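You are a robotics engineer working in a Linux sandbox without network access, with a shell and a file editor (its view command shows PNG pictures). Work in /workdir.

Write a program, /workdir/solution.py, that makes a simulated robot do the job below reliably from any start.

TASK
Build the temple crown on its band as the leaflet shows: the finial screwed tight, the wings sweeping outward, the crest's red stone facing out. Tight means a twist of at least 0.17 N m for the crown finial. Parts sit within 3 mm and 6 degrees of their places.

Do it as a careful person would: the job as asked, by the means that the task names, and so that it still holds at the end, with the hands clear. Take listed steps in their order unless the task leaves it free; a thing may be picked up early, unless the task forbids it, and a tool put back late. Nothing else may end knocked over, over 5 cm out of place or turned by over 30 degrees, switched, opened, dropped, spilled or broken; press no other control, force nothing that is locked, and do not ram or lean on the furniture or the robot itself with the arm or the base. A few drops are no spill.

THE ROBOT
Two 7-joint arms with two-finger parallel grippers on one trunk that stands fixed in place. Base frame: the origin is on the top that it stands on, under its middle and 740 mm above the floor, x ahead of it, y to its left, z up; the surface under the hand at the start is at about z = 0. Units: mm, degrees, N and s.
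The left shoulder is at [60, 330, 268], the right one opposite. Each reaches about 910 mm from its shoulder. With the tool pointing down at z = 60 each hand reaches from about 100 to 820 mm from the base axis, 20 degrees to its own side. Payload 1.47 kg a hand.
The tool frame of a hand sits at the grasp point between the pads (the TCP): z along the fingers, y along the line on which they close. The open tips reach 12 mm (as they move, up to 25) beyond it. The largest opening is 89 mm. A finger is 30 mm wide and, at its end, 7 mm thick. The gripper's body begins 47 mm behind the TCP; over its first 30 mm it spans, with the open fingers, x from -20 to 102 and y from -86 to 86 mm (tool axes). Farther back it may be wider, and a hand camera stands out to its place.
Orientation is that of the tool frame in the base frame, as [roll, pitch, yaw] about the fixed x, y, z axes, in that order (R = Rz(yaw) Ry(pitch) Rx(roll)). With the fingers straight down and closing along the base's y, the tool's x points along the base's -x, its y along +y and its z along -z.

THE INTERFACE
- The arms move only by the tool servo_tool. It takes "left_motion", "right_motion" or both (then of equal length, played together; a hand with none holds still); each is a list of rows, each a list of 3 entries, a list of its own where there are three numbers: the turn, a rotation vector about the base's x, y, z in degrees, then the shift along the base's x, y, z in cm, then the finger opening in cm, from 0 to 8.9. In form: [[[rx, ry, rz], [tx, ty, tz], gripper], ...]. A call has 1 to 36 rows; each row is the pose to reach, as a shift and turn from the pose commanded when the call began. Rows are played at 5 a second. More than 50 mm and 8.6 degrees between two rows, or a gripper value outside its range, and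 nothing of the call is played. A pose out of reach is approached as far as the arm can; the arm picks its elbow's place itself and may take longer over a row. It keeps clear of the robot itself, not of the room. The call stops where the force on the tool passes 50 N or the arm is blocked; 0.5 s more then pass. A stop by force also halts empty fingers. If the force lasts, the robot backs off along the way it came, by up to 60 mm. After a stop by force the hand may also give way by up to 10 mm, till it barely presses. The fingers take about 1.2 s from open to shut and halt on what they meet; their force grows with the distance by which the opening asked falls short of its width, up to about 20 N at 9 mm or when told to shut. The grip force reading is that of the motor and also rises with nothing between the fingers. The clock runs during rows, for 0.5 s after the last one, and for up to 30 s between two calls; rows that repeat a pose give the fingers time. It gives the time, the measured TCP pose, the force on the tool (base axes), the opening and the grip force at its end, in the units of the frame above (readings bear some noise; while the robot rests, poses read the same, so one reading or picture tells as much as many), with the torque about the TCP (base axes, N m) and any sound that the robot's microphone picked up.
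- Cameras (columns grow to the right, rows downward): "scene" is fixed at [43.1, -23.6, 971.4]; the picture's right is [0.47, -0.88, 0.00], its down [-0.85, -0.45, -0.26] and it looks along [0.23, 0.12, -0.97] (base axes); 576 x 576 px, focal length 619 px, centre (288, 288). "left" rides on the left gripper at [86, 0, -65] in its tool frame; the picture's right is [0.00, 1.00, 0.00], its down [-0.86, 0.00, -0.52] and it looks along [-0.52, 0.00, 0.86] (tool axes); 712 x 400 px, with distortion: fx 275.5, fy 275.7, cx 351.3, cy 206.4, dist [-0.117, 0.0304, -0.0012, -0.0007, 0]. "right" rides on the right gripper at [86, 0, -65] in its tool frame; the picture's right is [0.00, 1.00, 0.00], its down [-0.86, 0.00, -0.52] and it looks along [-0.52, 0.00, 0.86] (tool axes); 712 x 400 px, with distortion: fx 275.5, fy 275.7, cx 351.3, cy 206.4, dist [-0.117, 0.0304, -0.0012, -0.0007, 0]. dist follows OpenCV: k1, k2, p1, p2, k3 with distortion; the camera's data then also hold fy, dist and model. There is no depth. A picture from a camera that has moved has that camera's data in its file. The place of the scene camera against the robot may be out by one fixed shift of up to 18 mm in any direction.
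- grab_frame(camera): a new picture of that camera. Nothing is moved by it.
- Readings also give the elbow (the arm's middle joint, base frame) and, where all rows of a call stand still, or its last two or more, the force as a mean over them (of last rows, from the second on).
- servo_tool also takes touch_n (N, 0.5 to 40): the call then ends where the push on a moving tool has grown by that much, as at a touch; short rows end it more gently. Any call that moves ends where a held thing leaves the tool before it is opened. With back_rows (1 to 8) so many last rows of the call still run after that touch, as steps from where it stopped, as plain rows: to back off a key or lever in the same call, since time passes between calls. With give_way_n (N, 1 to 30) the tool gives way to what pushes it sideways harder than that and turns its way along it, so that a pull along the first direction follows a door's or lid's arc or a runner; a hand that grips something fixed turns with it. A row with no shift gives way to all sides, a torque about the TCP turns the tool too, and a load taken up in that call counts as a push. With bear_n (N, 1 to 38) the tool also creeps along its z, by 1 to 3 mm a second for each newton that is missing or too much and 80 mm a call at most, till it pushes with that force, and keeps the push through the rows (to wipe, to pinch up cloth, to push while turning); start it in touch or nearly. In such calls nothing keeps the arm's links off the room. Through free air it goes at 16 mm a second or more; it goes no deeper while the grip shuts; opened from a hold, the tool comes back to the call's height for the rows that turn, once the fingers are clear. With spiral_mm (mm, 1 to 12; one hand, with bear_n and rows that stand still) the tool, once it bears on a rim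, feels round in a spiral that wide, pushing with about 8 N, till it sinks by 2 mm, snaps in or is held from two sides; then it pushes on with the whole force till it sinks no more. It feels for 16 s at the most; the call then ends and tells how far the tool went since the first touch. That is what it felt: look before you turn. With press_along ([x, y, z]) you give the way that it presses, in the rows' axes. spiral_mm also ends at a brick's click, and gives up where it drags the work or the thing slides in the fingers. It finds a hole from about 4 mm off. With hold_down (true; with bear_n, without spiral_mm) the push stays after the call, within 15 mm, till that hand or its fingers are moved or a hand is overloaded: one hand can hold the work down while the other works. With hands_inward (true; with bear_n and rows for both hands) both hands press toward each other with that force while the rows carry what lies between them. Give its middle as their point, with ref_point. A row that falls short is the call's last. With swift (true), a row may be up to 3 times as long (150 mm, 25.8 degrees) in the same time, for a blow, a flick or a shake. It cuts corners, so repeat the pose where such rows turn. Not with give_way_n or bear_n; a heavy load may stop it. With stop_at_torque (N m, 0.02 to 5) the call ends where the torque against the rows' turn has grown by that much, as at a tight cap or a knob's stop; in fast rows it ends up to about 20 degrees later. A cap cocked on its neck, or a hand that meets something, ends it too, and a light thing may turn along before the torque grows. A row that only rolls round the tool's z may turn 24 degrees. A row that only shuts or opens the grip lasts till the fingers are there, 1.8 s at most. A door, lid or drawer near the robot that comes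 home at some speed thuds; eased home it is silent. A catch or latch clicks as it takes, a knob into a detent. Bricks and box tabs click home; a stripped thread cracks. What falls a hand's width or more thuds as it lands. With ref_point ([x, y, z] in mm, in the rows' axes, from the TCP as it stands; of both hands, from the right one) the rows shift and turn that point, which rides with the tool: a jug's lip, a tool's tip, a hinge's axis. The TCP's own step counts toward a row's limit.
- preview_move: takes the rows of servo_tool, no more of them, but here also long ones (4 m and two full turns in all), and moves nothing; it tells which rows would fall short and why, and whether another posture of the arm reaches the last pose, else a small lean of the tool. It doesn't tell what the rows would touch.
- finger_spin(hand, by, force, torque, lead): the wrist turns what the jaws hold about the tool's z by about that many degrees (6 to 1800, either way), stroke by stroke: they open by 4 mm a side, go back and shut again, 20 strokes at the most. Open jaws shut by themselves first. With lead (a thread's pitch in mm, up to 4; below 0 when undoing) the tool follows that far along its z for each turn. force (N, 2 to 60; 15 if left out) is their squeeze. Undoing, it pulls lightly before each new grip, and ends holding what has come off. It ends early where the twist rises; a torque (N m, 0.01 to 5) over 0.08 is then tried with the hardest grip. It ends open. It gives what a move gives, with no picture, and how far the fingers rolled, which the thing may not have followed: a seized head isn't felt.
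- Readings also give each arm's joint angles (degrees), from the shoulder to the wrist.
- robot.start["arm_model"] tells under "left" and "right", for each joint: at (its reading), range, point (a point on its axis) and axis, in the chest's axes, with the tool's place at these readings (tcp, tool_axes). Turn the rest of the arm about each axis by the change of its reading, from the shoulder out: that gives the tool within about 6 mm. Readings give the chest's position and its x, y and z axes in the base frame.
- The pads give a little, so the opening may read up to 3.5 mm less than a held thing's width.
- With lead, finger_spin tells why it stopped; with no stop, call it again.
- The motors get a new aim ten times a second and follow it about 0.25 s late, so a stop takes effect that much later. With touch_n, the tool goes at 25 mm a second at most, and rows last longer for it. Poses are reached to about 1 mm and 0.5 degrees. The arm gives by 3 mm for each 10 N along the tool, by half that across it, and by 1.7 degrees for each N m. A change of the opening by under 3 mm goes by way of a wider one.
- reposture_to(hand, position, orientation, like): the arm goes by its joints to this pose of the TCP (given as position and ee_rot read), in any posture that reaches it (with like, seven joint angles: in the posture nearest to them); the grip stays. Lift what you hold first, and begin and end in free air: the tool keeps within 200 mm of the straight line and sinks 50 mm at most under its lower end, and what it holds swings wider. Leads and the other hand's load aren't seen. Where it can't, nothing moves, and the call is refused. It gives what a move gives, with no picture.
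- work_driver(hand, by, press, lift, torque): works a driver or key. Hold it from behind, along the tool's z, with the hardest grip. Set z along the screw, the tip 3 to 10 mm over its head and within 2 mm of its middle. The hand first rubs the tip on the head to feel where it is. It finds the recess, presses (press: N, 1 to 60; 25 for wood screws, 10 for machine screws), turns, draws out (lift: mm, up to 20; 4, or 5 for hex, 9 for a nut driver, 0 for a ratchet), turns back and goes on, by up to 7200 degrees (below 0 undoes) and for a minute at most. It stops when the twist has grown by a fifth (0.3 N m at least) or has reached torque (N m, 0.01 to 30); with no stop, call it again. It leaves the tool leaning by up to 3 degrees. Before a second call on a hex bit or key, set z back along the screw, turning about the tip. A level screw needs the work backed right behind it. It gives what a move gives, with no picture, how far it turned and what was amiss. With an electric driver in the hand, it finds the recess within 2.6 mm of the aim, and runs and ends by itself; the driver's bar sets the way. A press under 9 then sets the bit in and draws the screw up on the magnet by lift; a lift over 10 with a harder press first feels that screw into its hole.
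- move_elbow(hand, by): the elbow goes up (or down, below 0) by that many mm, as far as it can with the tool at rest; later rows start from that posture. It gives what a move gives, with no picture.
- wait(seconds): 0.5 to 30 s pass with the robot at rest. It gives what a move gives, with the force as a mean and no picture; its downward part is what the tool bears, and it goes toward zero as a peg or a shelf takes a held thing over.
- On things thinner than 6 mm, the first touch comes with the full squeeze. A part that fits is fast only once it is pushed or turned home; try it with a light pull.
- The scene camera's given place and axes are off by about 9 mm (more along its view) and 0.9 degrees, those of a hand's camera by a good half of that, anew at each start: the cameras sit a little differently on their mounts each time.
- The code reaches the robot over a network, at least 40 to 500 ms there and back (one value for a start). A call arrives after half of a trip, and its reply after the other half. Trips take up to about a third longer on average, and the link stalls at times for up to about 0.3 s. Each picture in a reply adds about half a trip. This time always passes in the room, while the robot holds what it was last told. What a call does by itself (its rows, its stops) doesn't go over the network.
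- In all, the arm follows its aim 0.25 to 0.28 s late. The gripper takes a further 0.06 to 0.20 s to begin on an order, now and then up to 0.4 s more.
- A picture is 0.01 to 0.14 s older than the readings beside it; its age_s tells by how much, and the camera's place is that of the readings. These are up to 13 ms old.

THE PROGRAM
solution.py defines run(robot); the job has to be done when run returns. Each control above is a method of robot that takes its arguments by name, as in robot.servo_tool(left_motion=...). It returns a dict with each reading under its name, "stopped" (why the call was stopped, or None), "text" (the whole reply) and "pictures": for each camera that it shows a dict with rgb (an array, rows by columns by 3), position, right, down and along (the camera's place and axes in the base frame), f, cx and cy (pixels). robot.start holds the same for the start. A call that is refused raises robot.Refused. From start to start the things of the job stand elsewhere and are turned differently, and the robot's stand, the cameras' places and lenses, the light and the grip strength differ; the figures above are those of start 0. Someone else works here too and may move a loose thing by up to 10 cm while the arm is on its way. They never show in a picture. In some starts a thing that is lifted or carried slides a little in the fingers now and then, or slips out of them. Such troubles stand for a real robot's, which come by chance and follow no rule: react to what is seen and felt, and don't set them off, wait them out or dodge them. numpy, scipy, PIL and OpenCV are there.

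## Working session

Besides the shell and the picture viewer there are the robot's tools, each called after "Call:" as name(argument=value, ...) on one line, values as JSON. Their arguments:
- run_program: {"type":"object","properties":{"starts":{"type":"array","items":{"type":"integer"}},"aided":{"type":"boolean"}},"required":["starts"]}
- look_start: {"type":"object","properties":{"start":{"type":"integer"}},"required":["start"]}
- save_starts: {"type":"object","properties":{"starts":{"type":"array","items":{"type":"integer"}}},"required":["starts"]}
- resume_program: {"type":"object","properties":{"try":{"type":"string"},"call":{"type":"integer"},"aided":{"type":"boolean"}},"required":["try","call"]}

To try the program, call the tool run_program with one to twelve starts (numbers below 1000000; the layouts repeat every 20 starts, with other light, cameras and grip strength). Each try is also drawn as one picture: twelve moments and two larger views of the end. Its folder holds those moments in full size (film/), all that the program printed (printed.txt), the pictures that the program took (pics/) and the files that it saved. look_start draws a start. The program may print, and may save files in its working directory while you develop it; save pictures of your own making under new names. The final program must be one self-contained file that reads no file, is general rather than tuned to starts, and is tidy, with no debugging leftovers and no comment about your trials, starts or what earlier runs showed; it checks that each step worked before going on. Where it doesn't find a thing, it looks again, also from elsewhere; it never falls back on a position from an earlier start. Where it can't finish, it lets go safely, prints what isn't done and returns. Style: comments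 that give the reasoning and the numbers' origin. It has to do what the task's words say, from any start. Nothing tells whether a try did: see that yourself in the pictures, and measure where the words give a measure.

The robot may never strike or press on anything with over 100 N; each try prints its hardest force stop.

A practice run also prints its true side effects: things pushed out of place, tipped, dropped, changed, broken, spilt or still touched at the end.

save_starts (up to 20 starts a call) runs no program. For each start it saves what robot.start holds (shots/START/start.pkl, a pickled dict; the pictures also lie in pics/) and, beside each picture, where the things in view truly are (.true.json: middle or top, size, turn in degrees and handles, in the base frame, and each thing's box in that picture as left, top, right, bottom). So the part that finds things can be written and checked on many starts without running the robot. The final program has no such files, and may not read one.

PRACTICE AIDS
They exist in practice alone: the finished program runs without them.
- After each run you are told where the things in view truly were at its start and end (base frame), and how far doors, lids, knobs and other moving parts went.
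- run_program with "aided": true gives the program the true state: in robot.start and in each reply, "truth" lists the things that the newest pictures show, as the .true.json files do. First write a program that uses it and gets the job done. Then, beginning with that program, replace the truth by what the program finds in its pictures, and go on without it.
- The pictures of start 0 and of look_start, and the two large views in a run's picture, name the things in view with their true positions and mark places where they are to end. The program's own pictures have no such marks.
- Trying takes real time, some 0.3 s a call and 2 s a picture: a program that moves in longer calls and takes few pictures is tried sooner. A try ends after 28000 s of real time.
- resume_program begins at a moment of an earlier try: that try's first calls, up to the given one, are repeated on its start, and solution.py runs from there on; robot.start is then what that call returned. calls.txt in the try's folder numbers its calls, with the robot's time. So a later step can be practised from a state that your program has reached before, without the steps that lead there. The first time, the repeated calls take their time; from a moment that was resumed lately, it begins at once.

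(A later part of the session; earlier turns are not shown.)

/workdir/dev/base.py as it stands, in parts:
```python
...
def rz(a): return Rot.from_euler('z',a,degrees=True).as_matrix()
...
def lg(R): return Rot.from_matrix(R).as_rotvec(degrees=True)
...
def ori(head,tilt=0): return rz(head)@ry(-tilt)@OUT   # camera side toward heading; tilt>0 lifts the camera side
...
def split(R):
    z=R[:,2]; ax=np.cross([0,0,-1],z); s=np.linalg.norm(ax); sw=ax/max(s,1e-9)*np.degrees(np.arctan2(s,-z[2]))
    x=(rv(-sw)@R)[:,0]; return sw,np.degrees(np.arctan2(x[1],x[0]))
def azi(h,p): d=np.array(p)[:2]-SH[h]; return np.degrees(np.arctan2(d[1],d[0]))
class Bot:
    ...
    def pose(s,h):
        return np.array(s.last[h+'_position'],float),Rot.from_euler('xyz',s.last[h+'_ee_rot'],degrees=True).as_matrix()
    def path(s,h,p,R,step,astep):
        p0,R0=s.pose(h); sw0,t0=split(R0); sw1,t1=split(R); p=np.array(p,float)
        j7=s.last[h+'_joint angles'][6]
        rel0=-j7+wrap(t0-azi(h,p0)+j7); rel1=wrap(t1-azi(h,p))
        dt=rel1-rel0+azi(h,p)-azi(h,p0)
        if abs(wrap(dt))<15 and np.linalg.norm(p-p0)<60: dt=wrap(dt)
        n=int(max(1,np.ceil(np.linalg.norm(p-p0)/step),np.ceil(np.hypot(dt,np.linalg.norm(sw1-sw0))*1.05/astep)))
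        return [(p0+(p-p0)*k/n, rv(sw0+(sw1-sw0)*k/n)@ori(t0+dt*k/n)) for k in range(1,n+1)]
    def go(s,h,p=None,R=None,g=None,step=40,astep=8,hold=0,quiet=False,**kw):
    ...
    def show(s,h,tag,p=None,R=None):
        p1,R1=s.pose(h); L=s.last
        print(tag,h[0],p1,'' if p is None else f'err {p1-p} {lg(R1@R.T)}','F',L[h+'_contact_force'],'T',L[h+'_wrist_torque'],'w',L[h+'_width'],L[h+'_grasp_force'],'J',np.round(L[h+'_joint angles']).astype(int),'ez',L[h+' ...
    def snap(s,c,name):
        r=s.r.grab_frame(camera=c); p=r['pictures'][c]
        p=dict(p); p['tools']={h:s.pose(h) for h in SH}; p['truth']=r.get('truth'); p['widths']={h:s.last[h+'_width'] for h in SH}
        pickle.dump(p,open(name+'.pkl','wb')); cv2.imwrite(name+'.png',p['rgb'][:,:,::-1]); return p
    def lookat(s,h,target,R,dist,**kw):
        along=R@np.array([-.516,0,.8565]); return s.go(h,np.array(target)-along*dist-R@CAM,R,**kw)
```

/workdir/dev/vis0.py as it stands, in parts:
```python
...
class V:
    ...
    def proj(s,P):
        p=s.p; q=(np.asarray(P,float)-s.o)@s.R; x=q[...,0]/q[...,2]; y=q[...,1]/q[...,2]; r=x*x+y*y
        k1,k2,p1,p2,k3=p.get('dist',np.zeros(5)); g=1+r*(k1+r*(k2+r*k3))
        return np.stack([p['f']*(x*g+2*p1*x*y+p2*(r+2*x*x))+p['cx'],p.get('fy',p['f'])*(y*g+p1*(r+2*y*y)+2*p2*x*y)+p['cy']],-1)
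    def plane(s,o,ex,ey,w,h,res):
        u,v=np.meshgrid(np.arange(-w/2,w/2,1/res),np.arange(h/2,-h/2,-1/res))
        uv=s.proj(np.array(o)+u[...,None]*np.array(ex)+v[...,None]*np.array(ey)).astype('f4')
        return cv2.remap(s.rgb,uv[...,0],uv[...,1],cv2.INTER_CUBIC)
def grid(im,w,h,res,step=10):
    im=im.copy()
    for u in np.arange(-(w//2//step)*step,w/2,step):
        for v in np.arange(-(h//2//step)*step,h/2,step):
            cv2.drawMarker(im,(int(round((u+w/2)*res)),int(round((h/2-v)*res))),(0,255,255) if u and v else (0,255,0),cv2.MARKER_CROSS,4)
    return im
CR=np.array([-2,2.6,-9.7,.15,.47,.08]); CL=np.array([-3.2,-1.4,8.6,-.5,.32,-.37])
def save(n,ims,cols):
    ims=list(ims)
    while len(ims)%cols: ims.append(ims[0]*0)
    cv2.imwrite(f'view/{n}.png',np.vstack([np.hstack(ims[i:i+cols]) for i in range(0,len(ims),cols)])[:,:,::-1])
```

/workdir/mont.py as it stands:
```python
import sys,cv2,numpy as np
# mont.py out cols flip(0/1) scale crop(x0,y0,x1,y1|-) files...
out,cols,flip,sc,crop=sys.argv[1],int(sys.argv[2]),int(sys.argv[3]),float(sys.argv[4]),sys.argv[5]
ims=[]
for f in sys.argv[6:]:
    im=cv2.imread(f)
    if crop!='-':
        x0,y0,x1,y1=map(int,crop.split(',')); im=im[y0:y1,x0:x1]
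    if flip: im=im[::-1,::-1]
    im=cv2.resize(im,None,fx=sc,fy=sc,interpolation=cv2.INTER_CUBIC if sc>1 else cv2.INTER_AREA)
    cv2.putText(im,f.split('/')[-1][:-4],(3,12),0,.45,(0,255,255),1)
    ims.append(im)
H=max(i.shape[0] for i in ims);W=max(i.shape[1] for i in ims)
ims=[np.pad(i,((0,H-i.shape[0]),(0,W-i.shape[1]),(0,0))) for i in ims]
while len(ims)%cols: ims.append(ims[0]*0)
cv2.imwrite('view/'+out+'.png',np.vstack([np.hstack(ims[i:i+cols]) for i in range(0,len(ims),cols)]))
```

View /workdir/view/a.png

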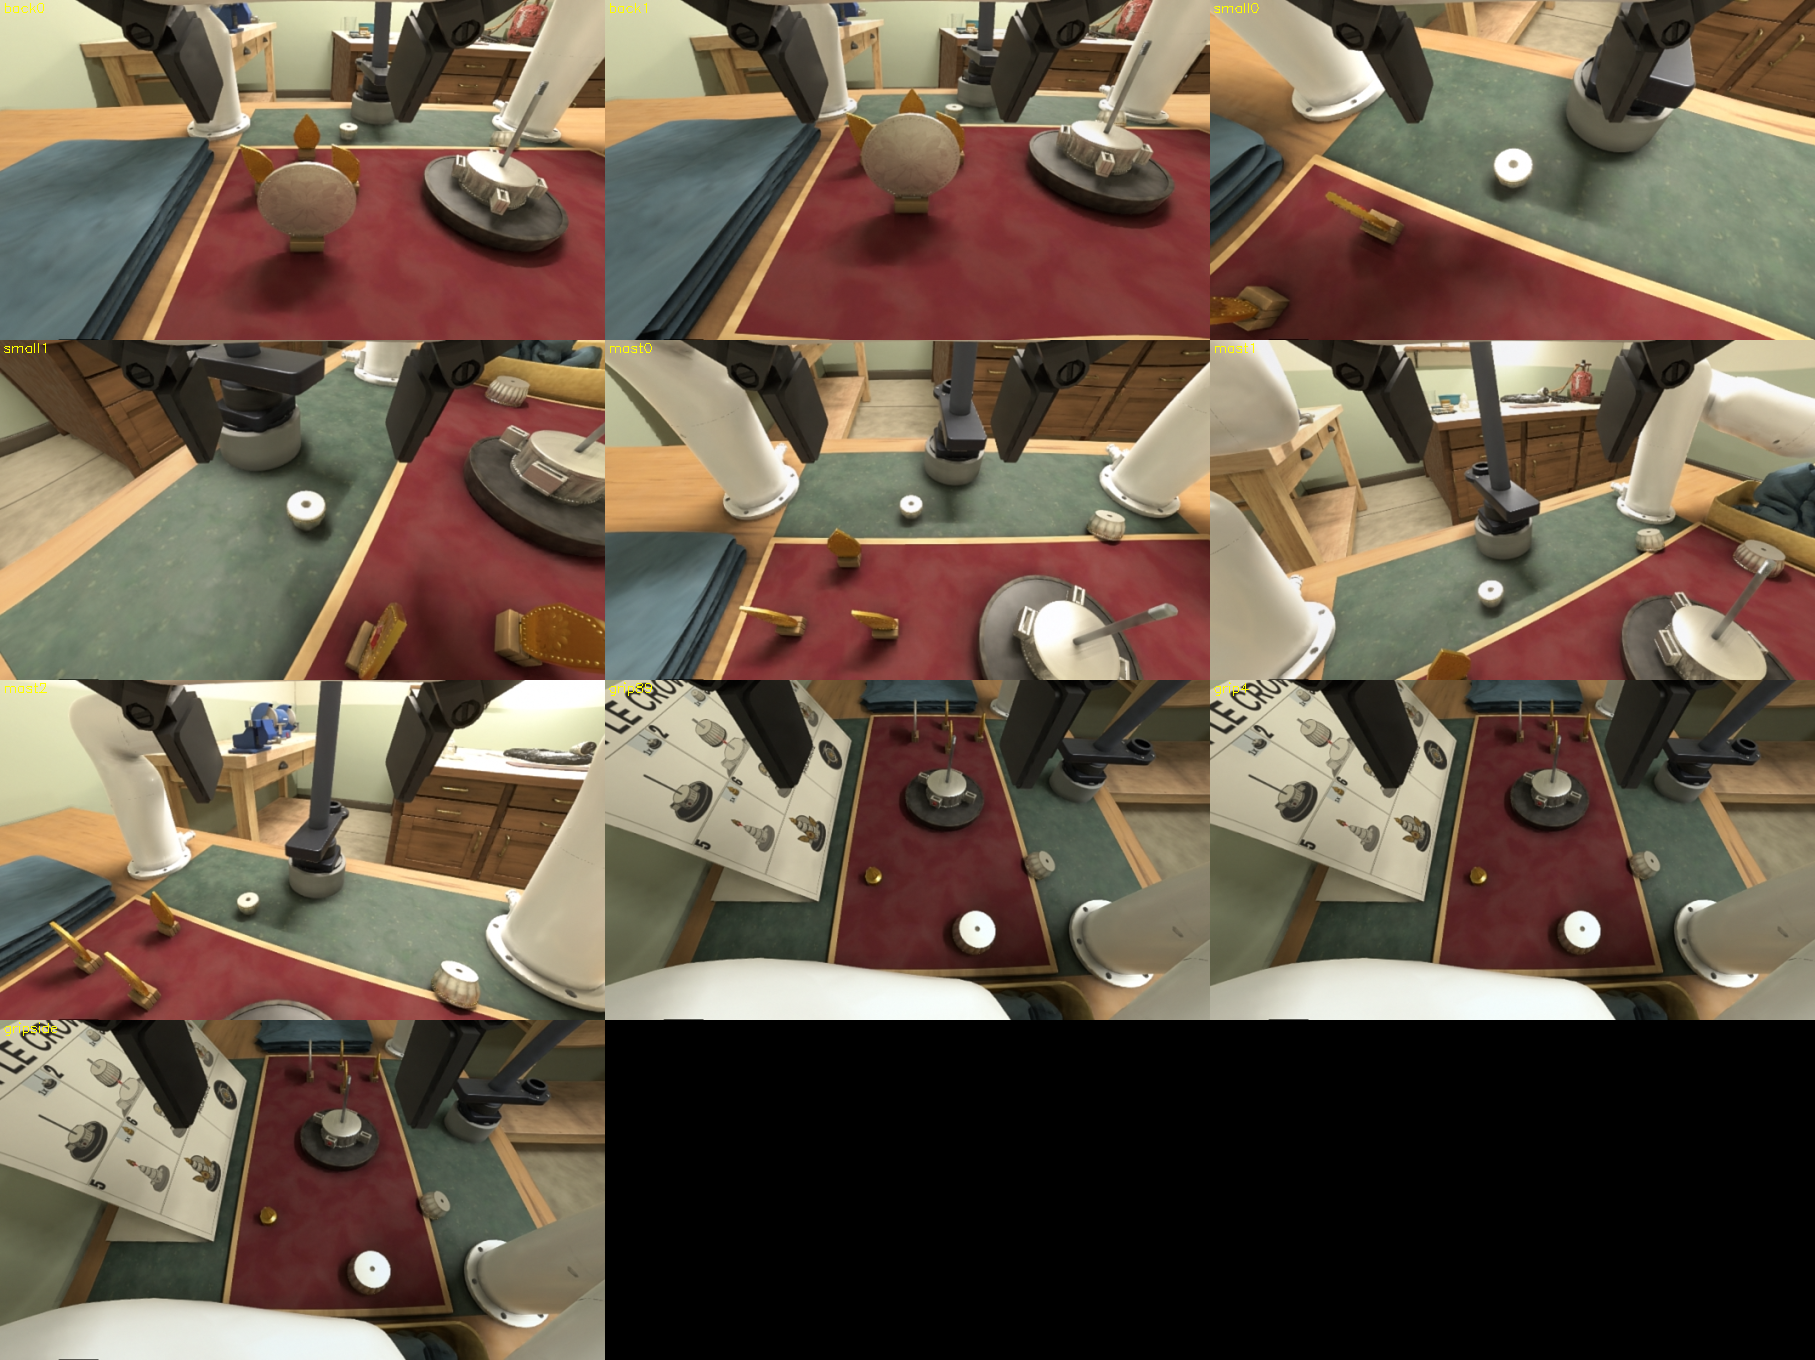

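```bash
cd /workdir; python3 - <<'E'
s=open('dev/base.py').read()
s=s.replace("j7=s.last[h+'_joint angles'][6]","j7=s.last[h+'_joint angles'][6]*(1 if h=='right' else -1)")
open('dev/base.py','w').write(s)
E
cat > dev/e5.py <<'E'
def run(robot):
    b=Bot(robot)
    b.go('left',[350,330,300],ori(0)); b.go('right',[350,-200,300],ori(25))
    b.go('right',[350,-100,300],ori(90))
    b.lookat('left',[350,-100,350],ori(90,-75)@rz(0),260,hold=3)
    for g in (89,56,25,4):
        b.go('right',g=g,hold=5); b.snap('left',f'grip{g}')
    b.go('right',[350,-100,300],ori(0),hold=3); b.snap('left','gripside')
    b.go('left',[350,330,300],ori(0))
    b.go('right',[330,40,200],ori(30,10),g=89,hold=2)
    cmd=np.zeros(3); k=0
    b.snap('right',f's{k:02d}')
    for d in [(0,0,0),(.5,0,0),(.5,0,0),(.5,0,0),(-.5,0,0),(-.5,0,0),(-.5,0,0),(0,1,0),(0,-1,0),(0,0,-1),(0,0,-5),(0,0,-5),(0,0,-5),(.3,0,0),(0,0,5),(0,0,5),(0,0,-10),(0,-.4,0),(0,0,0)]:
        row=[[0,0,0],(np.array(d)/10).tolist(),8.9]; cmd+=d; k+=1
        b.last=robot.servo_tool(right_motion=[row,row]); p=b.snap('right',f's{k:02d}')
        print(cmd,b.pose('right')[0]-cmd,b.last['right_ee_rot'],p['position']-cmd,b.last['right_joint angles'])
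E
cat dev/base.py dev/e5.py > solution.py
```

```text
(no output)
```

Call:
run_program(starts=[0], aided=true)

```text
start 0: the program ran to its end; ended at 80 s after 57 calls; force stops 0; side effects: none; picture: runs/007_start0/film.png
truly, at the start (base frame, mm): bedded crown band middle [300.0, 64.0, 85.0], turned 149.0 degrees; large crown tier middle [276.0, 313.0, 28.0], turned 8.0 degrees; medium crown tier middle [148.0, 207.0, 21.0], turned -132.0 degrees; small crown tier middle [109.0, -74.0, 12.0], turned -55.0 degrees; round crown fan middle [355.0, -150.0, 60.0], turned -90.0 degrees; leaf crest middle [195.0, -150.0, 48.0], turned -90.0 degrees; crown wing middle [275.0, -105.0, 46.0], turned -90.0 degrees; crown wing middle [275.0, -205.0, 46.0], turned -90.0 degrees; crown finial middle [423.0, 228.0, 33.0], turned 144.0 degrees; red work board middle [320.0, 50.0, 13.0], turned -90.0 degrees; blue work t-shirt middle [299.0, 490.0, 50.0]; crown leaflet middle [610.0, 56.0, 133.0], turned -89.0 degrees; yellow polishing cloth middle [541.0, 441.0, 20.0]; washing basket middle [385.0, 494.0, 30.0], turned -90.0 degrees; folded blue t-shirt middle [345.0, -436.0, 29.0], turned -90.0 degrees; pink polishing cloth middle [539.0, 544.0, 27.0]
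truly, at the end (base frame, mm): bedded crown band middle [300.0, 64.0, 85.0], turned 149.0 degrees; large crown tier middle [276.0, 313.0, 28.0], turned 8.0 degrees; medium crown tier middle [148.0, 207.0, 21.0], turned -132.0 degrees; small crown tier middle [109.0, -74.0, 12.0], turned -55.0 degrees; round crown fan middle [355.0, -150.0, 60.0], turned -90.0 degrees; leaf crest middle [195.0, -150.0, 48.0], turned -90.0 degrees; crown wing middle [275.0, -105.0, 46.0], turned -90.0 degrees; crown finial middle [423.0, 228.0, 33.0], turned 144.0 degrees; red work board middle [320.0, 50.0, 13.0], turned -90.0 degrees; crown leaflet middle [610.0, 56.0, 133.0], turned -89.0 degrees; blue work t-shirt middle [299.0, 490.0, 50.0]; washing basket middle [385.0, 494.0, 30.0], turned -90.0 degrees; yellow polishing cloth middle [541.0, 441.0, 20.0]; pink polishing cloth middle [539.0, 544.0, 27.0]
 88.9 0.1 J [-10 -38   7 138   4  80  -5] ez 530.9 None t 41.0
go r [327.6  40.9 198.5] err [-2.4  0.9 -1.5] [-0.14  0.04 -0.02] F [0.0, 0.0, -0.5] T [0.0, 0.0, 0.0] w 88.6 0.1 J [ 26  -7  30 132  -1  46  26] ez 565.0 None t 43.3
[0. 0. 0.] [327.8  40.8 198.6] [179.9, -9.9, 30.0] [392.6  78.  276.9] [25.5, -7.3, 29.6, 131.7, -1.0, 45.7, 25.8]
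[0.5 0.  0. ] [329.2  40.5 199.8] [179.9, -10.0, 30.0] [393.7  77.7 278.1] [25.4, -7.2, 29.5, 131.5, -1.0, 45.9, 25.7]
[1. 0. 0.] [329.5  41.3 199.5] [179.9, -9.9, 30.0] [394.   78.1 278. ] [25.4, -7.0, 29.5, 131.3, -1.1, 45.9, 25.7]
[1.5 0.  0. ] [329.   41.3 199.5] [179.9, -9.9, 30.0] [393.5  78.1 278. ] [25.4, -7.1, 29.5, 131.3, -1.1, 45.9, 25.7]
[1. 0. 0.] [329.5  41.3 199.5] [179.9, -9.9, 30.0] [394.   78.1 278. ] [25.4, -7.1, 29.5, 131.3, -1.1, 45.9, 25.7]
[0.5 0.  0. ] [329.   40.7 200.3] [179.9, -10.0, 30.0] [393.6  77.9 278.8] [25.4, -7.3, 29.5, 131.4, -0.9, 46.0, 25.6]
[0. 0. 0.] [329.5  40.7 200.3] [179.9, -9.9, 30.0] [394.1  77.9 278.9] [25.4, -7.3, 29.5, 131.4, -0.9, 46.0, 25.6]
[0. 1. 0.] [329.5  39.7 200.3] [179.9, -9.9, 30.0] [394.1  76.9 278.9] [25.4, -7.3, 29.5, 131.4, -0.9, 46.0, 25.6]
[0. 0. 0.] [329.5  40.7 200.3] [179.9, -9.9, 30.0] [394.1  77.9 278.9] [25.4, -7.3, 29.5, 131.4, -0.9, 46.0, 25.6]
[ 0.  0. -1.] [330.1  39.5 200.3] [179.9, -9.9, 30.0] [394.3  76.8 278.8] [25.4, -7.3, 29.5, 131.6, -0.9, 45.8, 25.5]
[ 0.  0. -6.] [329.7  39.5 200.1] [179.9, -9.9, 30.0] [394.4  76.6 278.6] [25.4, -6.9, 29.6, 132.1, -1.2, 44.9, 25.8]
[  0.   0. -11.] [330.1  39.7 199.7] [179.9, -9.9, 30.0] [394.7  77.  278.3] [25.3, -6.3, 29.7, 132.5, -1.7, 44.0, 26.2]
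[  0.   0. -16.] [329.3  40.2 200.4] [179.9, -9.9, 30.1] [394.2  77.1 278.9] [25.3, -5.9, 29.8, 133.0, -2.0, 43.2, 26.5]
[  0.3   0.  -16. ] [329.2  40.1 200.6] [179.9, -10.0, 30.0] [393.8  77.1 278.8] [25.3, -5.9, 29.8, 132.9, -2.0, 43.3, 26.5]
[  0.3   0.  -11. ] [329.6  40.  200.2] [179.9, -10.0, 30.0] [394.1  77.4 278.7] [25.3, -6.4, 29.7, 132.5, -1.7, 44.1, 26.2]
[ 0.3  0.  -6. ] [329.2  40.  200.2] [179.9, -10.0, 30.0] [393.8  77.1 278.5] [25.4, -6.9, 29.6, 132.1, -1.3, 44.9, 25.9]
[  0.3   0.  -16. ] [328.   40.6 199.9] [179.9, -9.9, 30.0] [392.6  77.4 278.5] [25.4, -6.0, 29.9, 133.0, -2.0, 43.2, 26.7]
[  0.3  -0.4 -16. ] [328.7  39.9 200. ] [179.9, -10.0, 30.0] [393.3  76.9 278.8] [25.3, -6.1, 29.8, 133.1, -1.9, 43.2, 26.5]
[  0.3  -0.4 -16. ] [328.6  39.9 200. ] [179.9, -10.0, 30.0] [393.3  77.  278.8] [25.3, -6.1, 29.8, 133.1, -1.9, 43.2, 26.5]
```

```bash
cd /workdir; R=$(ls -d runs/* | tail -1); head -11 $R/printed.txt | cut -c1-220; cat > dev/m2.py <<E
from vis0 import *
vs=[V(f,CR) for f in sorted(glob.glob('$R/s*.pkl'))]
g0=cv2.cvtColor(vs[0].rgb,cv2.COLOR_RGB2GRAY)
R=rz(149); pts=np.array([[300,63.6,60]+R@np.array(a) for a in ([47.5,0,0],[-47.5,0,0],[0,40.5,0],[0,-40.5,0])])
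u0=vs[0].proj(pts).astype('f4')
for v in vs:
    g=cv2.cvtColor(v.rgb,cv2.COLOR_RGB2GRAY)
    u,st,_=cv2.calcOpticalFlowPyrLK(g0,g,u0,v.proj(pts).astype('f4'),winSize=(25,25),maxLevel=0,flags=cv2.OPTFLOW_USE_INITIAL_FLOW,criteria=(3,50,1e-4))
    print('seen',(u-u0).mean(0),'minus predicted from reading',(u-v.proj(pts)).mean(0))
E
python3 dev/m2.py; python3 mont.py a 3 1 0.85 - $R/{grip89,grip56,grip25,grip4,gripside,s00}.png
```

```text
go l [349.6 330.  300.1] err [-0.4  0.   0.1] [-0.1  0.1  0.1] F [0.1, -0.3, -0.4] T [0.0, -0.01, -0.02] w 88.9 0.1 J [-10 -38   7 138   4  80  -5] ez 531.1 None t 6.7
go r [ 350.1 -200.2  300.2] err [ 0.1 -0.2  0.2] [-0.09 -0.04 -0.2 ] F [-0.8, -0.5, -0.3] T [0.0, 0.02, 0.01] w 88.9 0.1 J [ 16 -32   6 134   3  78  -4] ez 543.2 None t 12.7
go r [349.8 -99.6 300.3] err [-0.2  0.4  0.3] [-0.2 -0.   0.1] F [-0.5, 0.3, 0.3] T [-0.02, 0.02, 0.0] w 88.9 0.0 J [ 32 -21   5 126   2  75 -53] ez 561.9 None t 15.3
go l [350.1  65.8 343.8] err [ 0.1   1.02 -0.49] [-0.    0.03  0.1 ] F [-0.2, 0.1, 0.0] T [0.05, -0.02, 0.03] w 88.9 0.0 J [ -4 -33  10 152  84  81  62] ez 543.8 None t 20.0
go r [349.7 -99.9 300. ] err [0. 0. 0.] [0. 0. 0.] F [-1.0, 0.0, -0.3] T [0.0, 0.03, 0.04] w 88.9 0.1 J [ 32 -21   5 126   2  75 -53] ez 561.9 None t 22.1
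go r [349.7 -99.9 300. ] err [0. 0. 0.] [ 0.  -0.   0.5] F [-0.4, -0.4, 0.2] T [0.0, -0.03, -0.03] w 56.2 0.1 J [ 32 -21   5 126   2  75 -54] ez 561.9 None t 25.4
go r [349.7 -99.9 300. ] err [0. 0. 0.] [0. 0. 0.] F [-0.1, 0.2, -0.6] T [-0.03, -0.03, -0.01] w 24.7 0.1 J [ 32 -21   5 126   2  75 -54] ez 561.9 None t 28.8
go r [349.7 -99.9 300. ] err [0. 0. 0.] [0. 0. 0.] F [-0.1, 0.0, 0.6] T [-0.01, -0.03, 0.02] w 4.0 0.1 J [ 32 -21   5 126   2  75 -54] ez 561.9 None t 31.9
go r [ 350.1 -100.   299.8] err [ 0.1  0.  -0.2] [ 0.1 -0.2 -0.1] F [0.6, 0.3, 0.7] T [0.03, 0.01, -0.03] w 4.0 0.2 J [ 18 -22  17 126   7  75  32] ez 559.3 None t 36.4
go l [350.1 328.7 301.4] err [ 0.1 -1.3  1.4] [-0.1  0.1 -0.1] F [0.5, -0.2, 0.1] T [0.0, 0.0, -0.02] w 88.9 0.1 J [-10 -38   7 138   4  80  -5] ez 530.9 None t 41.0
go r [327.6  40.9 198.5] err [-2.4  0.9 -1.5] [-0.14  0.04 -0.02] F [0.0, 0.0, -0.5] T [0.0, 0.0, 0.0] w 88.6 0.1 J [ 26  -7  30 132  -1  46  26] ez 565.0 None t 43.3
seen [0. 0.] minus predicted from reading [-0. -0.]
seen [0.06 0.04] minus predicted from reading [0.06 0.04]
seen [-0.84  1.03] minus predicted from reading [0.1  0.25]
seen [-0.86  2.07] minus predicted from reading [0.08 0.3 ]
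seen [-0.88  2.03] minus predicted from reading [0.06 0.26]
seen [-0.86  2.04] minus predicted from reading [0.1  0.27]
seen [-0.71  0.64] minus predicted from reading [-0.02  0.16]
seen [-0.72  0.64] minus predicted from reading [-0.05  0.17]
seen [-0.7   0.68] minus predicted from reading [-0.03  0.2 ]
seen [-0.71  0.66] minus predicted from reading [-0.05  0.19]
seen [-2.04  1.05] minus predicted from reading [-0.12  0.58]
seen [-2.85  2.91] minus predicted from reading [0.11 0.32]
seen [-3.43  5.56] minus predicted from reading [0.04 0.26]
seen [-3.53  6.94] minus predicted from reading [0.19 0.03]
seen [-3.48  6.91] minus predicted from reading [0.24 0.06]
seen [-2.74  5.17] minus predicted from reading [0.14 0.1 ]
seen [-2.12  2.89] minus predicted from reading [0.2  0.24]
seen [-2.67  6.1 ] minus predicted from reading [0.18 0.19]
seen [-3.87  6.08] minus predicted from reading [0.19 0.07]
seen [-3.86  6.09] minus predicted from reading [0.09 0.02]
```

View /workdir/view/a.png

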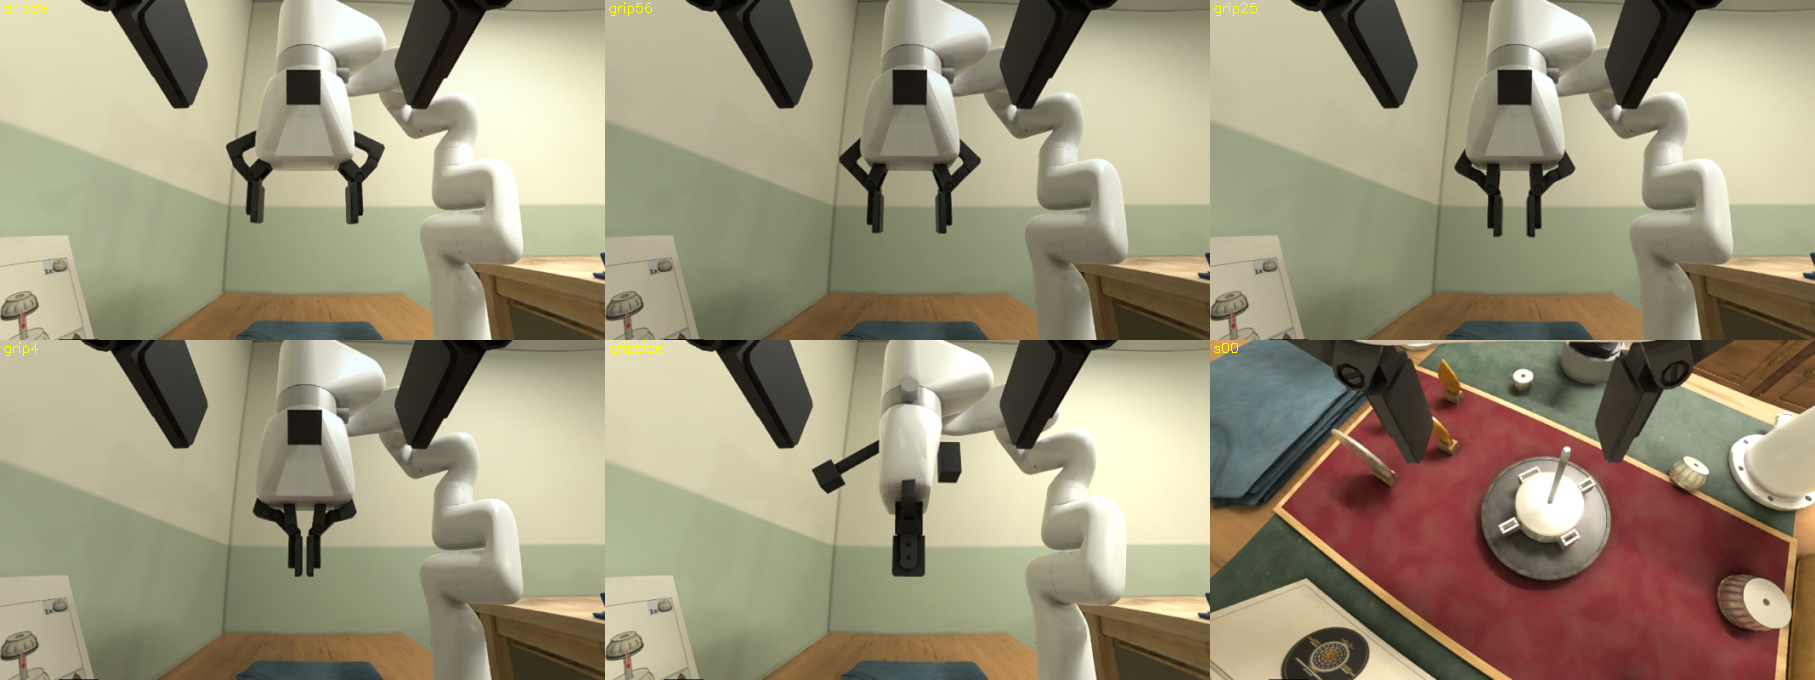

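```bash
cd /workdir; cat > dev/m3.py <<'E'
from vis0 import *
ims=[]
for n in ('grip89','grip25','grip4','gripside'):
    v=V(f'runs/007_start0/{n}.pkl',CL); t,R=v.p['tools']['right']
    ex=R[:,1] if n!='gripside' else R[:,0]
    ims.append(grid(v.plane(t-R[:,2]*50+np.array([0,0 if n=='gripside' else 0,0]),ex,-R[:,2],220,180,3.4),220,180,3.4))
save('a',ims,2)
ims=[]
for n,c in (('004_start0/plate5',[353,-150,60]),('004_start0/plate5',[273,-105,60]),('004_start0/plate6',[273,-205,60]),('004_start0/plate3',[193,-150,60]),('006_start0/back0',[197,-150,60]),('006_start0/back1',[357,-150,60])):
    v=V(f'runs/{n}.pkl',CR)
    ims.append(grid(v.plane(c,[0,-1,0],[0,0,1],100,110,5),100,110,5))
save('b',ims,3)
E
python3 dev/m3.py
```

```text
(no output)
```

View /workdir/view/a.png

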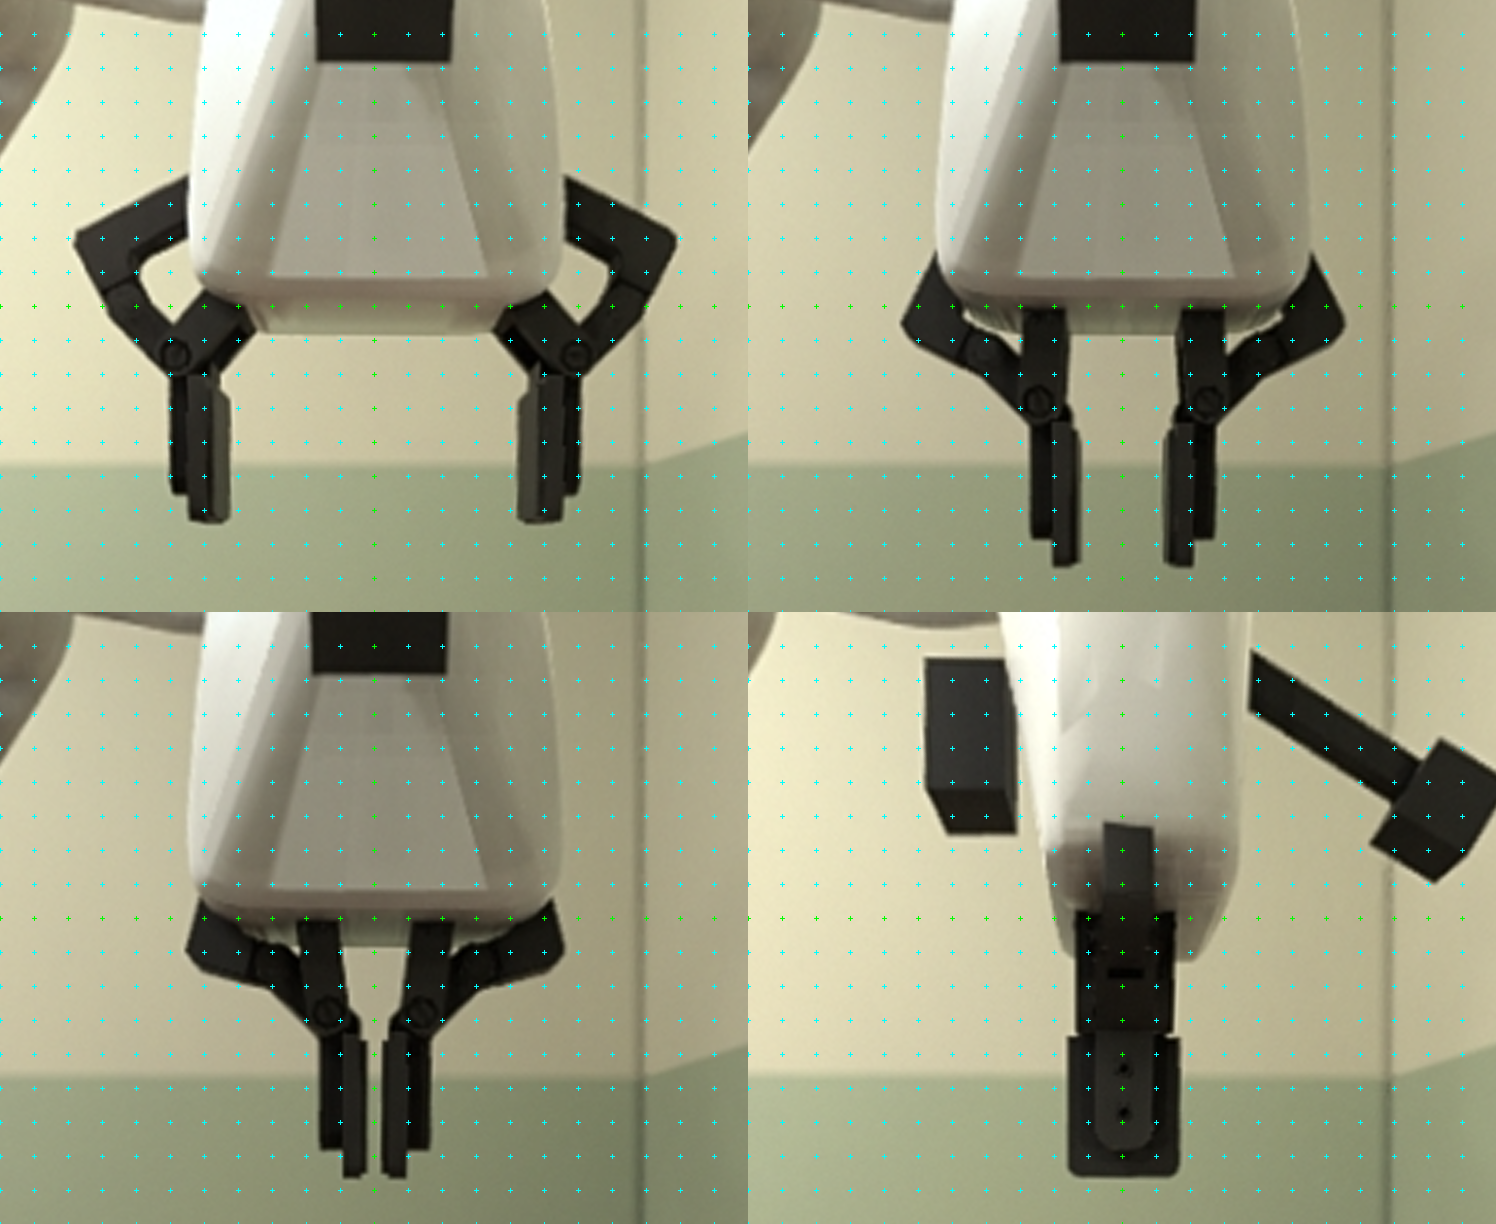

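View /workdir/view/b.png

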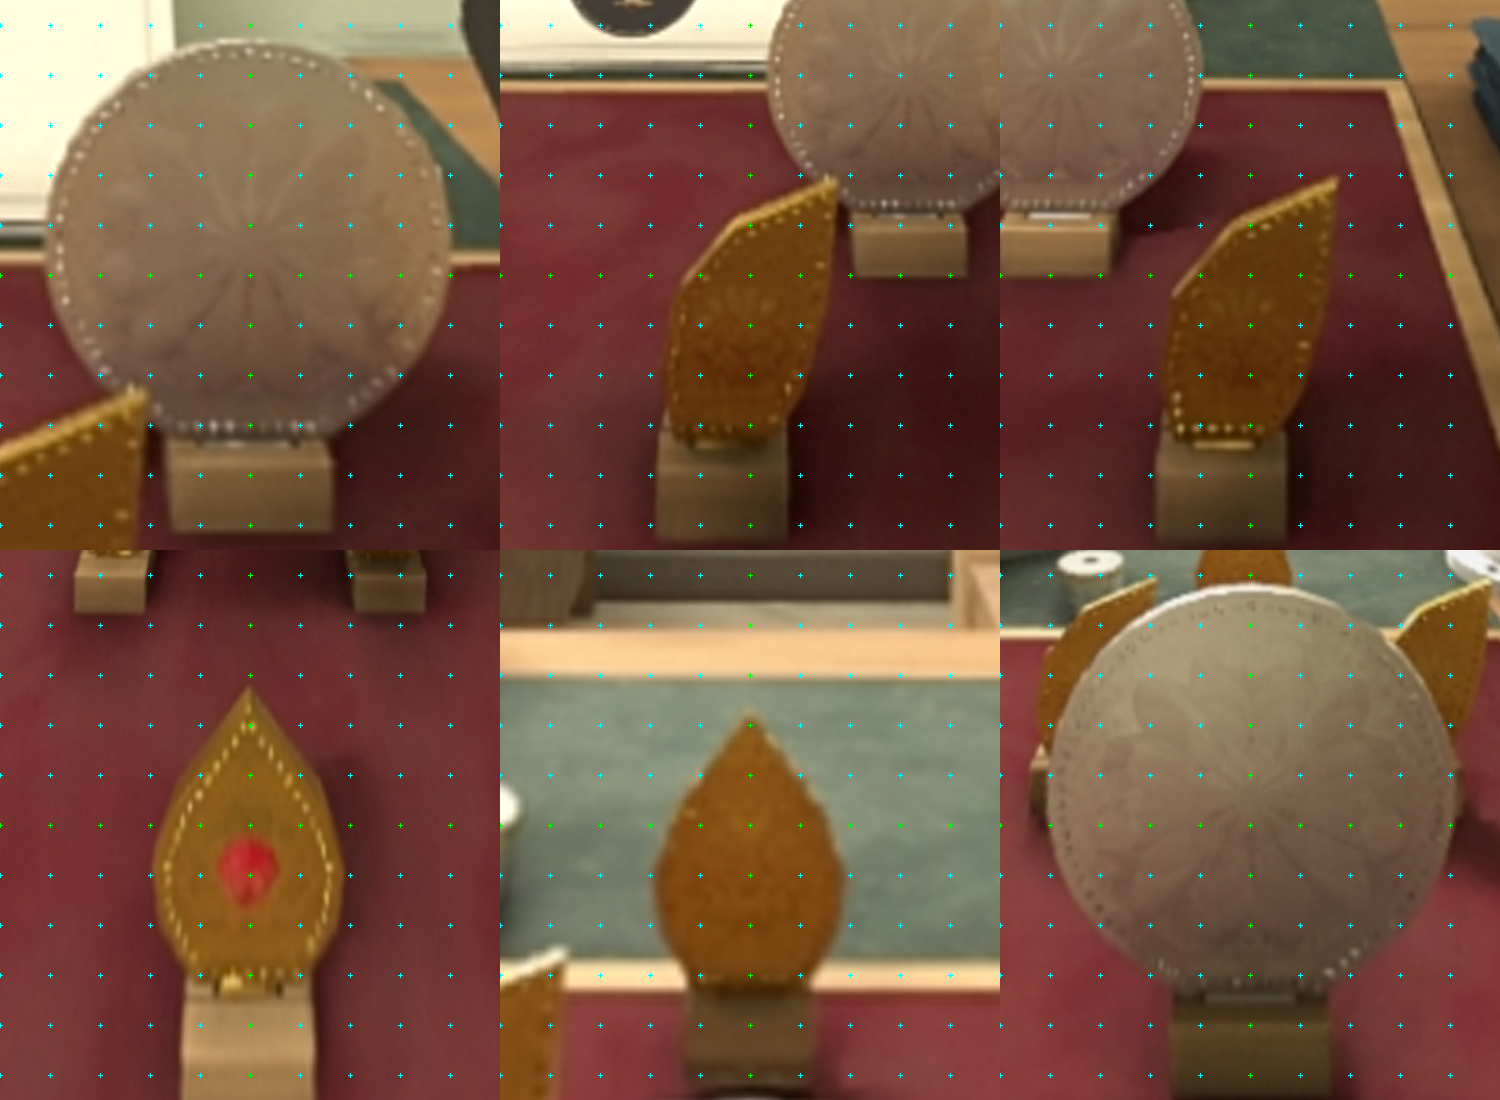

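```bash
cd /workdir; cat >> dev/base.py <<'E'
    def settle(s,h,p,R,tol=.45,n=5):
        for k in range(n):
            p0,R0=s.pose(h); e=np.array(p)-p0
            if np.linalg.norm(e[:2])<tol and abs(e[2])<1.5: break
            s.last=s.r.servo_tool(**{h+'_motion':[[(lg(R@R0.T)*.5).tolist(),(e*.07).tolist(),s.grip[h]/10]]})
        s.show(h,f'settle{k}',p,R)
    def truth(s):
        T={}
        for t in s.r.grab_frame(camera='scene')['truth']: T.setdefault(t['name'],[]).append(t)
        return T
def tipz(w): return np.sqrt(55**2-(w/2-9)**2)-30
E
cat > dev/e6.py <<'E'
def run(robot):
    b=Bot(robot); T={}
    for t in robot.start['truth']: T.setdefault(t['name'],[]).append(t)
    b.go('left',[330,400,300],ori(0)); b.go('right',[350,-200,300],ori(25))
    B=np.array(T['bedded crown band'][0]['centre'],float)
    seat=64
    for name,d,H in (('large crown tier',56,31),('medium crown tier',44,27),('small crown tier',32,23),('crown finial',25,42)):
        c=np.array(T[name][0]['centre'],float); foot=np.array([c[0],c[1],12]); n=name.split()[0]
        tilt=30 if d==56 else 0
        R=ori(azi('right',c),tilt)
        # the tier's axis meets the fingers' end edge at this height
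        hz,ex=(7,-7) if tilt else (3,0)
        off=np.array([ex,0,tipz(d)])
        p=foot+[0,0,hz]-R@off
        b.go('right',[p[0],p[1],230],R,g=d+24); b.go('right',p+[0,0,50],R,hold=1); b.snap('right',n+'_pre')
        b.go('right',p,R,step=10); b.settle('right',p,R); b.snap('right',n+'_at')
        b.go('right',g=0); p0,R0=b.pose('right'); rel=R0.T@(foot-p0); b.snap('right',n+'_grip')
        b.go('right',p+[0,0,230],R)
        R2=ori(azi('right',B),tilt); q=np.array([B[0],B[1],158])-R2@rel
        b.go('right',q+[0,0,50],R2); b.snap('right',n+'_over')
        b.lookat('left',[B[0],B[1],175],ori(90,-50),330,hold=2); b.snap('left',n+'_side')
        b.go('right',q+[0,0,5],R2,step=10); b.settle('right',q+[0,0,5],R2); b.snap('right',n+'_near')
        b.go('right',q+[0,0,-14],R2,step=2,touch_n=4)
        if b.last['stopped']:
            print(b.last['text'][:300])
        if d==25:
            b.snap('left',n+'_on')
            for k in range(3):
                b.last=robot.finger_spin(hand='right',by=1800,force=15,torque=.25,lead=1.5); b.show('right','spin'); print(b.last['text'][:400])
                print([t for t in b.truth()[name]])
            b.grip['right']=45
        else:
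            if b.last['stopped']:
                b.last=robot.servo_tool(right_motion=[[[0,0,0],[0,0,0],0]]*3,bear_n=8,spiral_mm=4,press_along=[0,0,-1]); b.show('right','spiral'); print(b.last['text'][:300])
            b.go('right',q+[0,0,seat-158-6],R2,step=5,touch_n=6); print('seat',(b.pose('right')[0]+R2@rel))
            b.go('right',g=d+16); seat+=H
        b.go('right',b.pose('right')[0]+[0,0,110]); b.snap('left',n+'_done')
        print([t for t in b.truth()[name]])
        b.go('left',[330,400,300],ori(0))
E
cat dev/base.py dev/e6.py > solution.py
```

```text
(no output)
```

Call:
run_program(starts=[12], aided=true)

```text
start 12: the program ran to its end; ended at 357 s after 121 calls; force stops 0; side effects: none; picture: runs/008_start12/film.png
truly, at the start (base frame, mm): bedded crown band middle [222.0, -73.0, 85.0], turned 104.0 degrees; large crown tier middle [415.0, 93.0, 28.0], turned 179.0 degrees; medium crown tier middle [389.0, 230.0, 26.0], turned 116.0 degrees; small crown tier middle [412.0, -42.0, 24.0], turned -118.0 degrees; round crown fan middle [355.0, -250.0, 60.0], turned -90.0 degrees; leaf crest middle [195.0, -250.0, 48.0], turned -90.0 degrees; crown wing middle [275.0, -205.0, 46.0], turned -90.0 degrees; crown wing middle [275.0, -305.0, 46.0], turned -90.0 degrees; crown finial middle [427.0, 155.0, 33.0], turned -88.0 degrees; crown leaflet middle [609.0, -100.0, 133.0], turned -91.0 degrees; red work board middle [320.0, -50.0, 13.0], turned -90.0 degrees; yellow polishing cloth middle [541.0, 341.0, 20.0]; washing basket middle [385.0, 394.0, 30.0], turned -90.0 degrees; blue work t-shirt middle [299.0, 390.0, 50.0]; pink polishing cloth middle [539.0, 444.0, 27.0]
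truly, at the end (base frame, mm): bedded crown band middle [222.0, -73.0, 85.0], turned 104.0 degrees; large crown tier middle [222.0, -72.0, 82.0], turned -174.0 degrees; medium crown tier middle [221.0, -73.0, 111.0], turned 117.0 degrees; small crown tier middle [416.0, 43.0, 24.0], turned -113.0 degrees; round crown fan middle [355.0, -250.0, 60.0], turned -90.0 degrees; leaf crest middle [195.0, -250.0, 48.0], turned -90.0 degrees; crown wing middle [275.0, -205.0, 46.0], turned -90.0 degrees; crown wing middle [275.0, -305.0, 46.0], turned -90.0 degrees; crown finial middle [222.0, -73.0, 168.0], turned -72.0 degrees; blue work t-shirt middle [299.0, 390.0, 50.0]; washing basket middle [385.0, 394.0, 30.0], turned -90.0 degrees; red work board middle [320.0, -50.0, 13.0], turned -90.0 degrees; yellow polishing cloth middle [541.0, 341.0, 20.0]; crown leaflet middle [609.0, -100.0, 133.0], turned -91.0 degrees
1] w 37.4 0.1 J [ -2 -50  53 150  41  71 175] ez 480.5 None t 253.5
clock: 253.5
left_position: [221.6, 150.0, 250.1]
left_ee_rot: [179.7, 49.8, 89.7]
left_contact_force: [0.2, -0.3, 0.0]
left_mean force: [-0.11, 0.08, 0.01]
left_wrist_torque: [0.02, 0.0, 0.0]
left_width: 88.8
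left_grasp_force: 0.0
left_joint angles: [-23.0, -74.5, 13.5, 171.3, 59.7, 101.1, 70.6]
left_elbow: [-179.4, 213.3, 395.3]
right_position: [222.0, -72.6, 177.3]
right_ee_rot: [179.3, -0.2, -
[{'name': 'crown finial', 'centre': [222.0, -73.0, 171.0], 'size': [25.0, 25.0, 42.0], 'yaw': -100.0, 'tilt': 0, 'foot_top_z': [150.0, 192.0]}]
spin r [222.  -73.1 173.8]  F [-0.6, -0.2, 0.3] T [-0.01, 0.01, 0.02] w 36.3 0.1 J [ -2 -50  53 151  42  71 175] ez 480.5 None t 315.4
clock: 315.4
left_position: [221.6, 150.0, 250.1]
left_ee_rot: [179.7, 49.8, 89.7]
left_contact_force: [-0.2, -0.3, -0.9]
left_mean force: [-0.05, 0.04, -0.02]
left_wrist_torque: [0.01, 0.0, 0.01]
left_width: 88.8
left_grasp_force: 0.0
left_joint angles: [-23.0, -74.5, 13.5, 171.3, 59.7, 101.1, 70.6]
left_elbow: [-183.8, 211.3, 396.1]
right_position: [222.0, -73.1, 173.8]
right_ee_rot: [178.9, -0.
[{'name': 'crown finial', 'centre': [222.0, -73.0, 168.0], 'size': [25.0, 25.0, 42.0], 'yaw': 80.0, 'tilt': 0, 'foot_top_z': [147.0, 189.0]}]
spin r [222.3 -73.1 173.3]  F [-0.1, 1.2, -0.3] T [0.02, -0.01, -0.01] w 37.5 0.1 J [ 26 -34  30 153  21  58  60] ez 533.4 the twist at the wrist rose to the torque asked for t 350.1
clock: 350.1
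left_position: [221.6, 150.0, 250.1]
left_ee_rot: [179.7, 49.8, 89.7]
left_contact_force: [-1.0, 0.3, 0.1]
left_mean force: [0.16, 0.07, -0.08]
left_wrist_torque: [-0.03, -0.02, 0.0]
left_width: 88.8
left_grasp_force: 0.2
left_joint angles: [-23.0, -74.5, 13.5, 171.3, 59.7, 101.1, 70.6]
left_elbow: [-183.8, 211.3, 396.1]
right_position: [222.3, -73.1, 173.3]
right_ee_rot: [-179.3, 1.0
[{'name': 'crown finial', 'centre': [222.0, -73.0, 168.0], 'size': [25.0, 25.0, 42.0], 'yaw': -72.0, 'tilt': 0, 'foot_top_z': [147.0, 189.0]}]
go r [221.9 -74.5 284. ] err [-0.4 -1.4  0.7] [ 0.06 -0.13 -0.1 ] F [0.3, 0.6, -0.5] T [0.01, 0.0, 0.02] w 45.3 0.1 J [ 25 -40  24 139  17  78  60] ez 523.3 None t 352.0
[{'name': 'crown finial', 'centre': [222.0, -73.0, 168.0], 'size': [25.0, 25.0, 42.0], 'yaw': -72.0, 'tilt': 0, 'foot_top_z': [147.0, 189.0]}]
go l [330.2 399.7 300.9] err [ 0.2 -0.3  0.9] [-0.1  0.  -0.1] F [0.4, 0.1, -0.2] T [-0.01, -0.02, 0.0] w 88.8 0.1 J [-16 -40   1 139   1  81 -16] ez 527.3 None t 356.4
```

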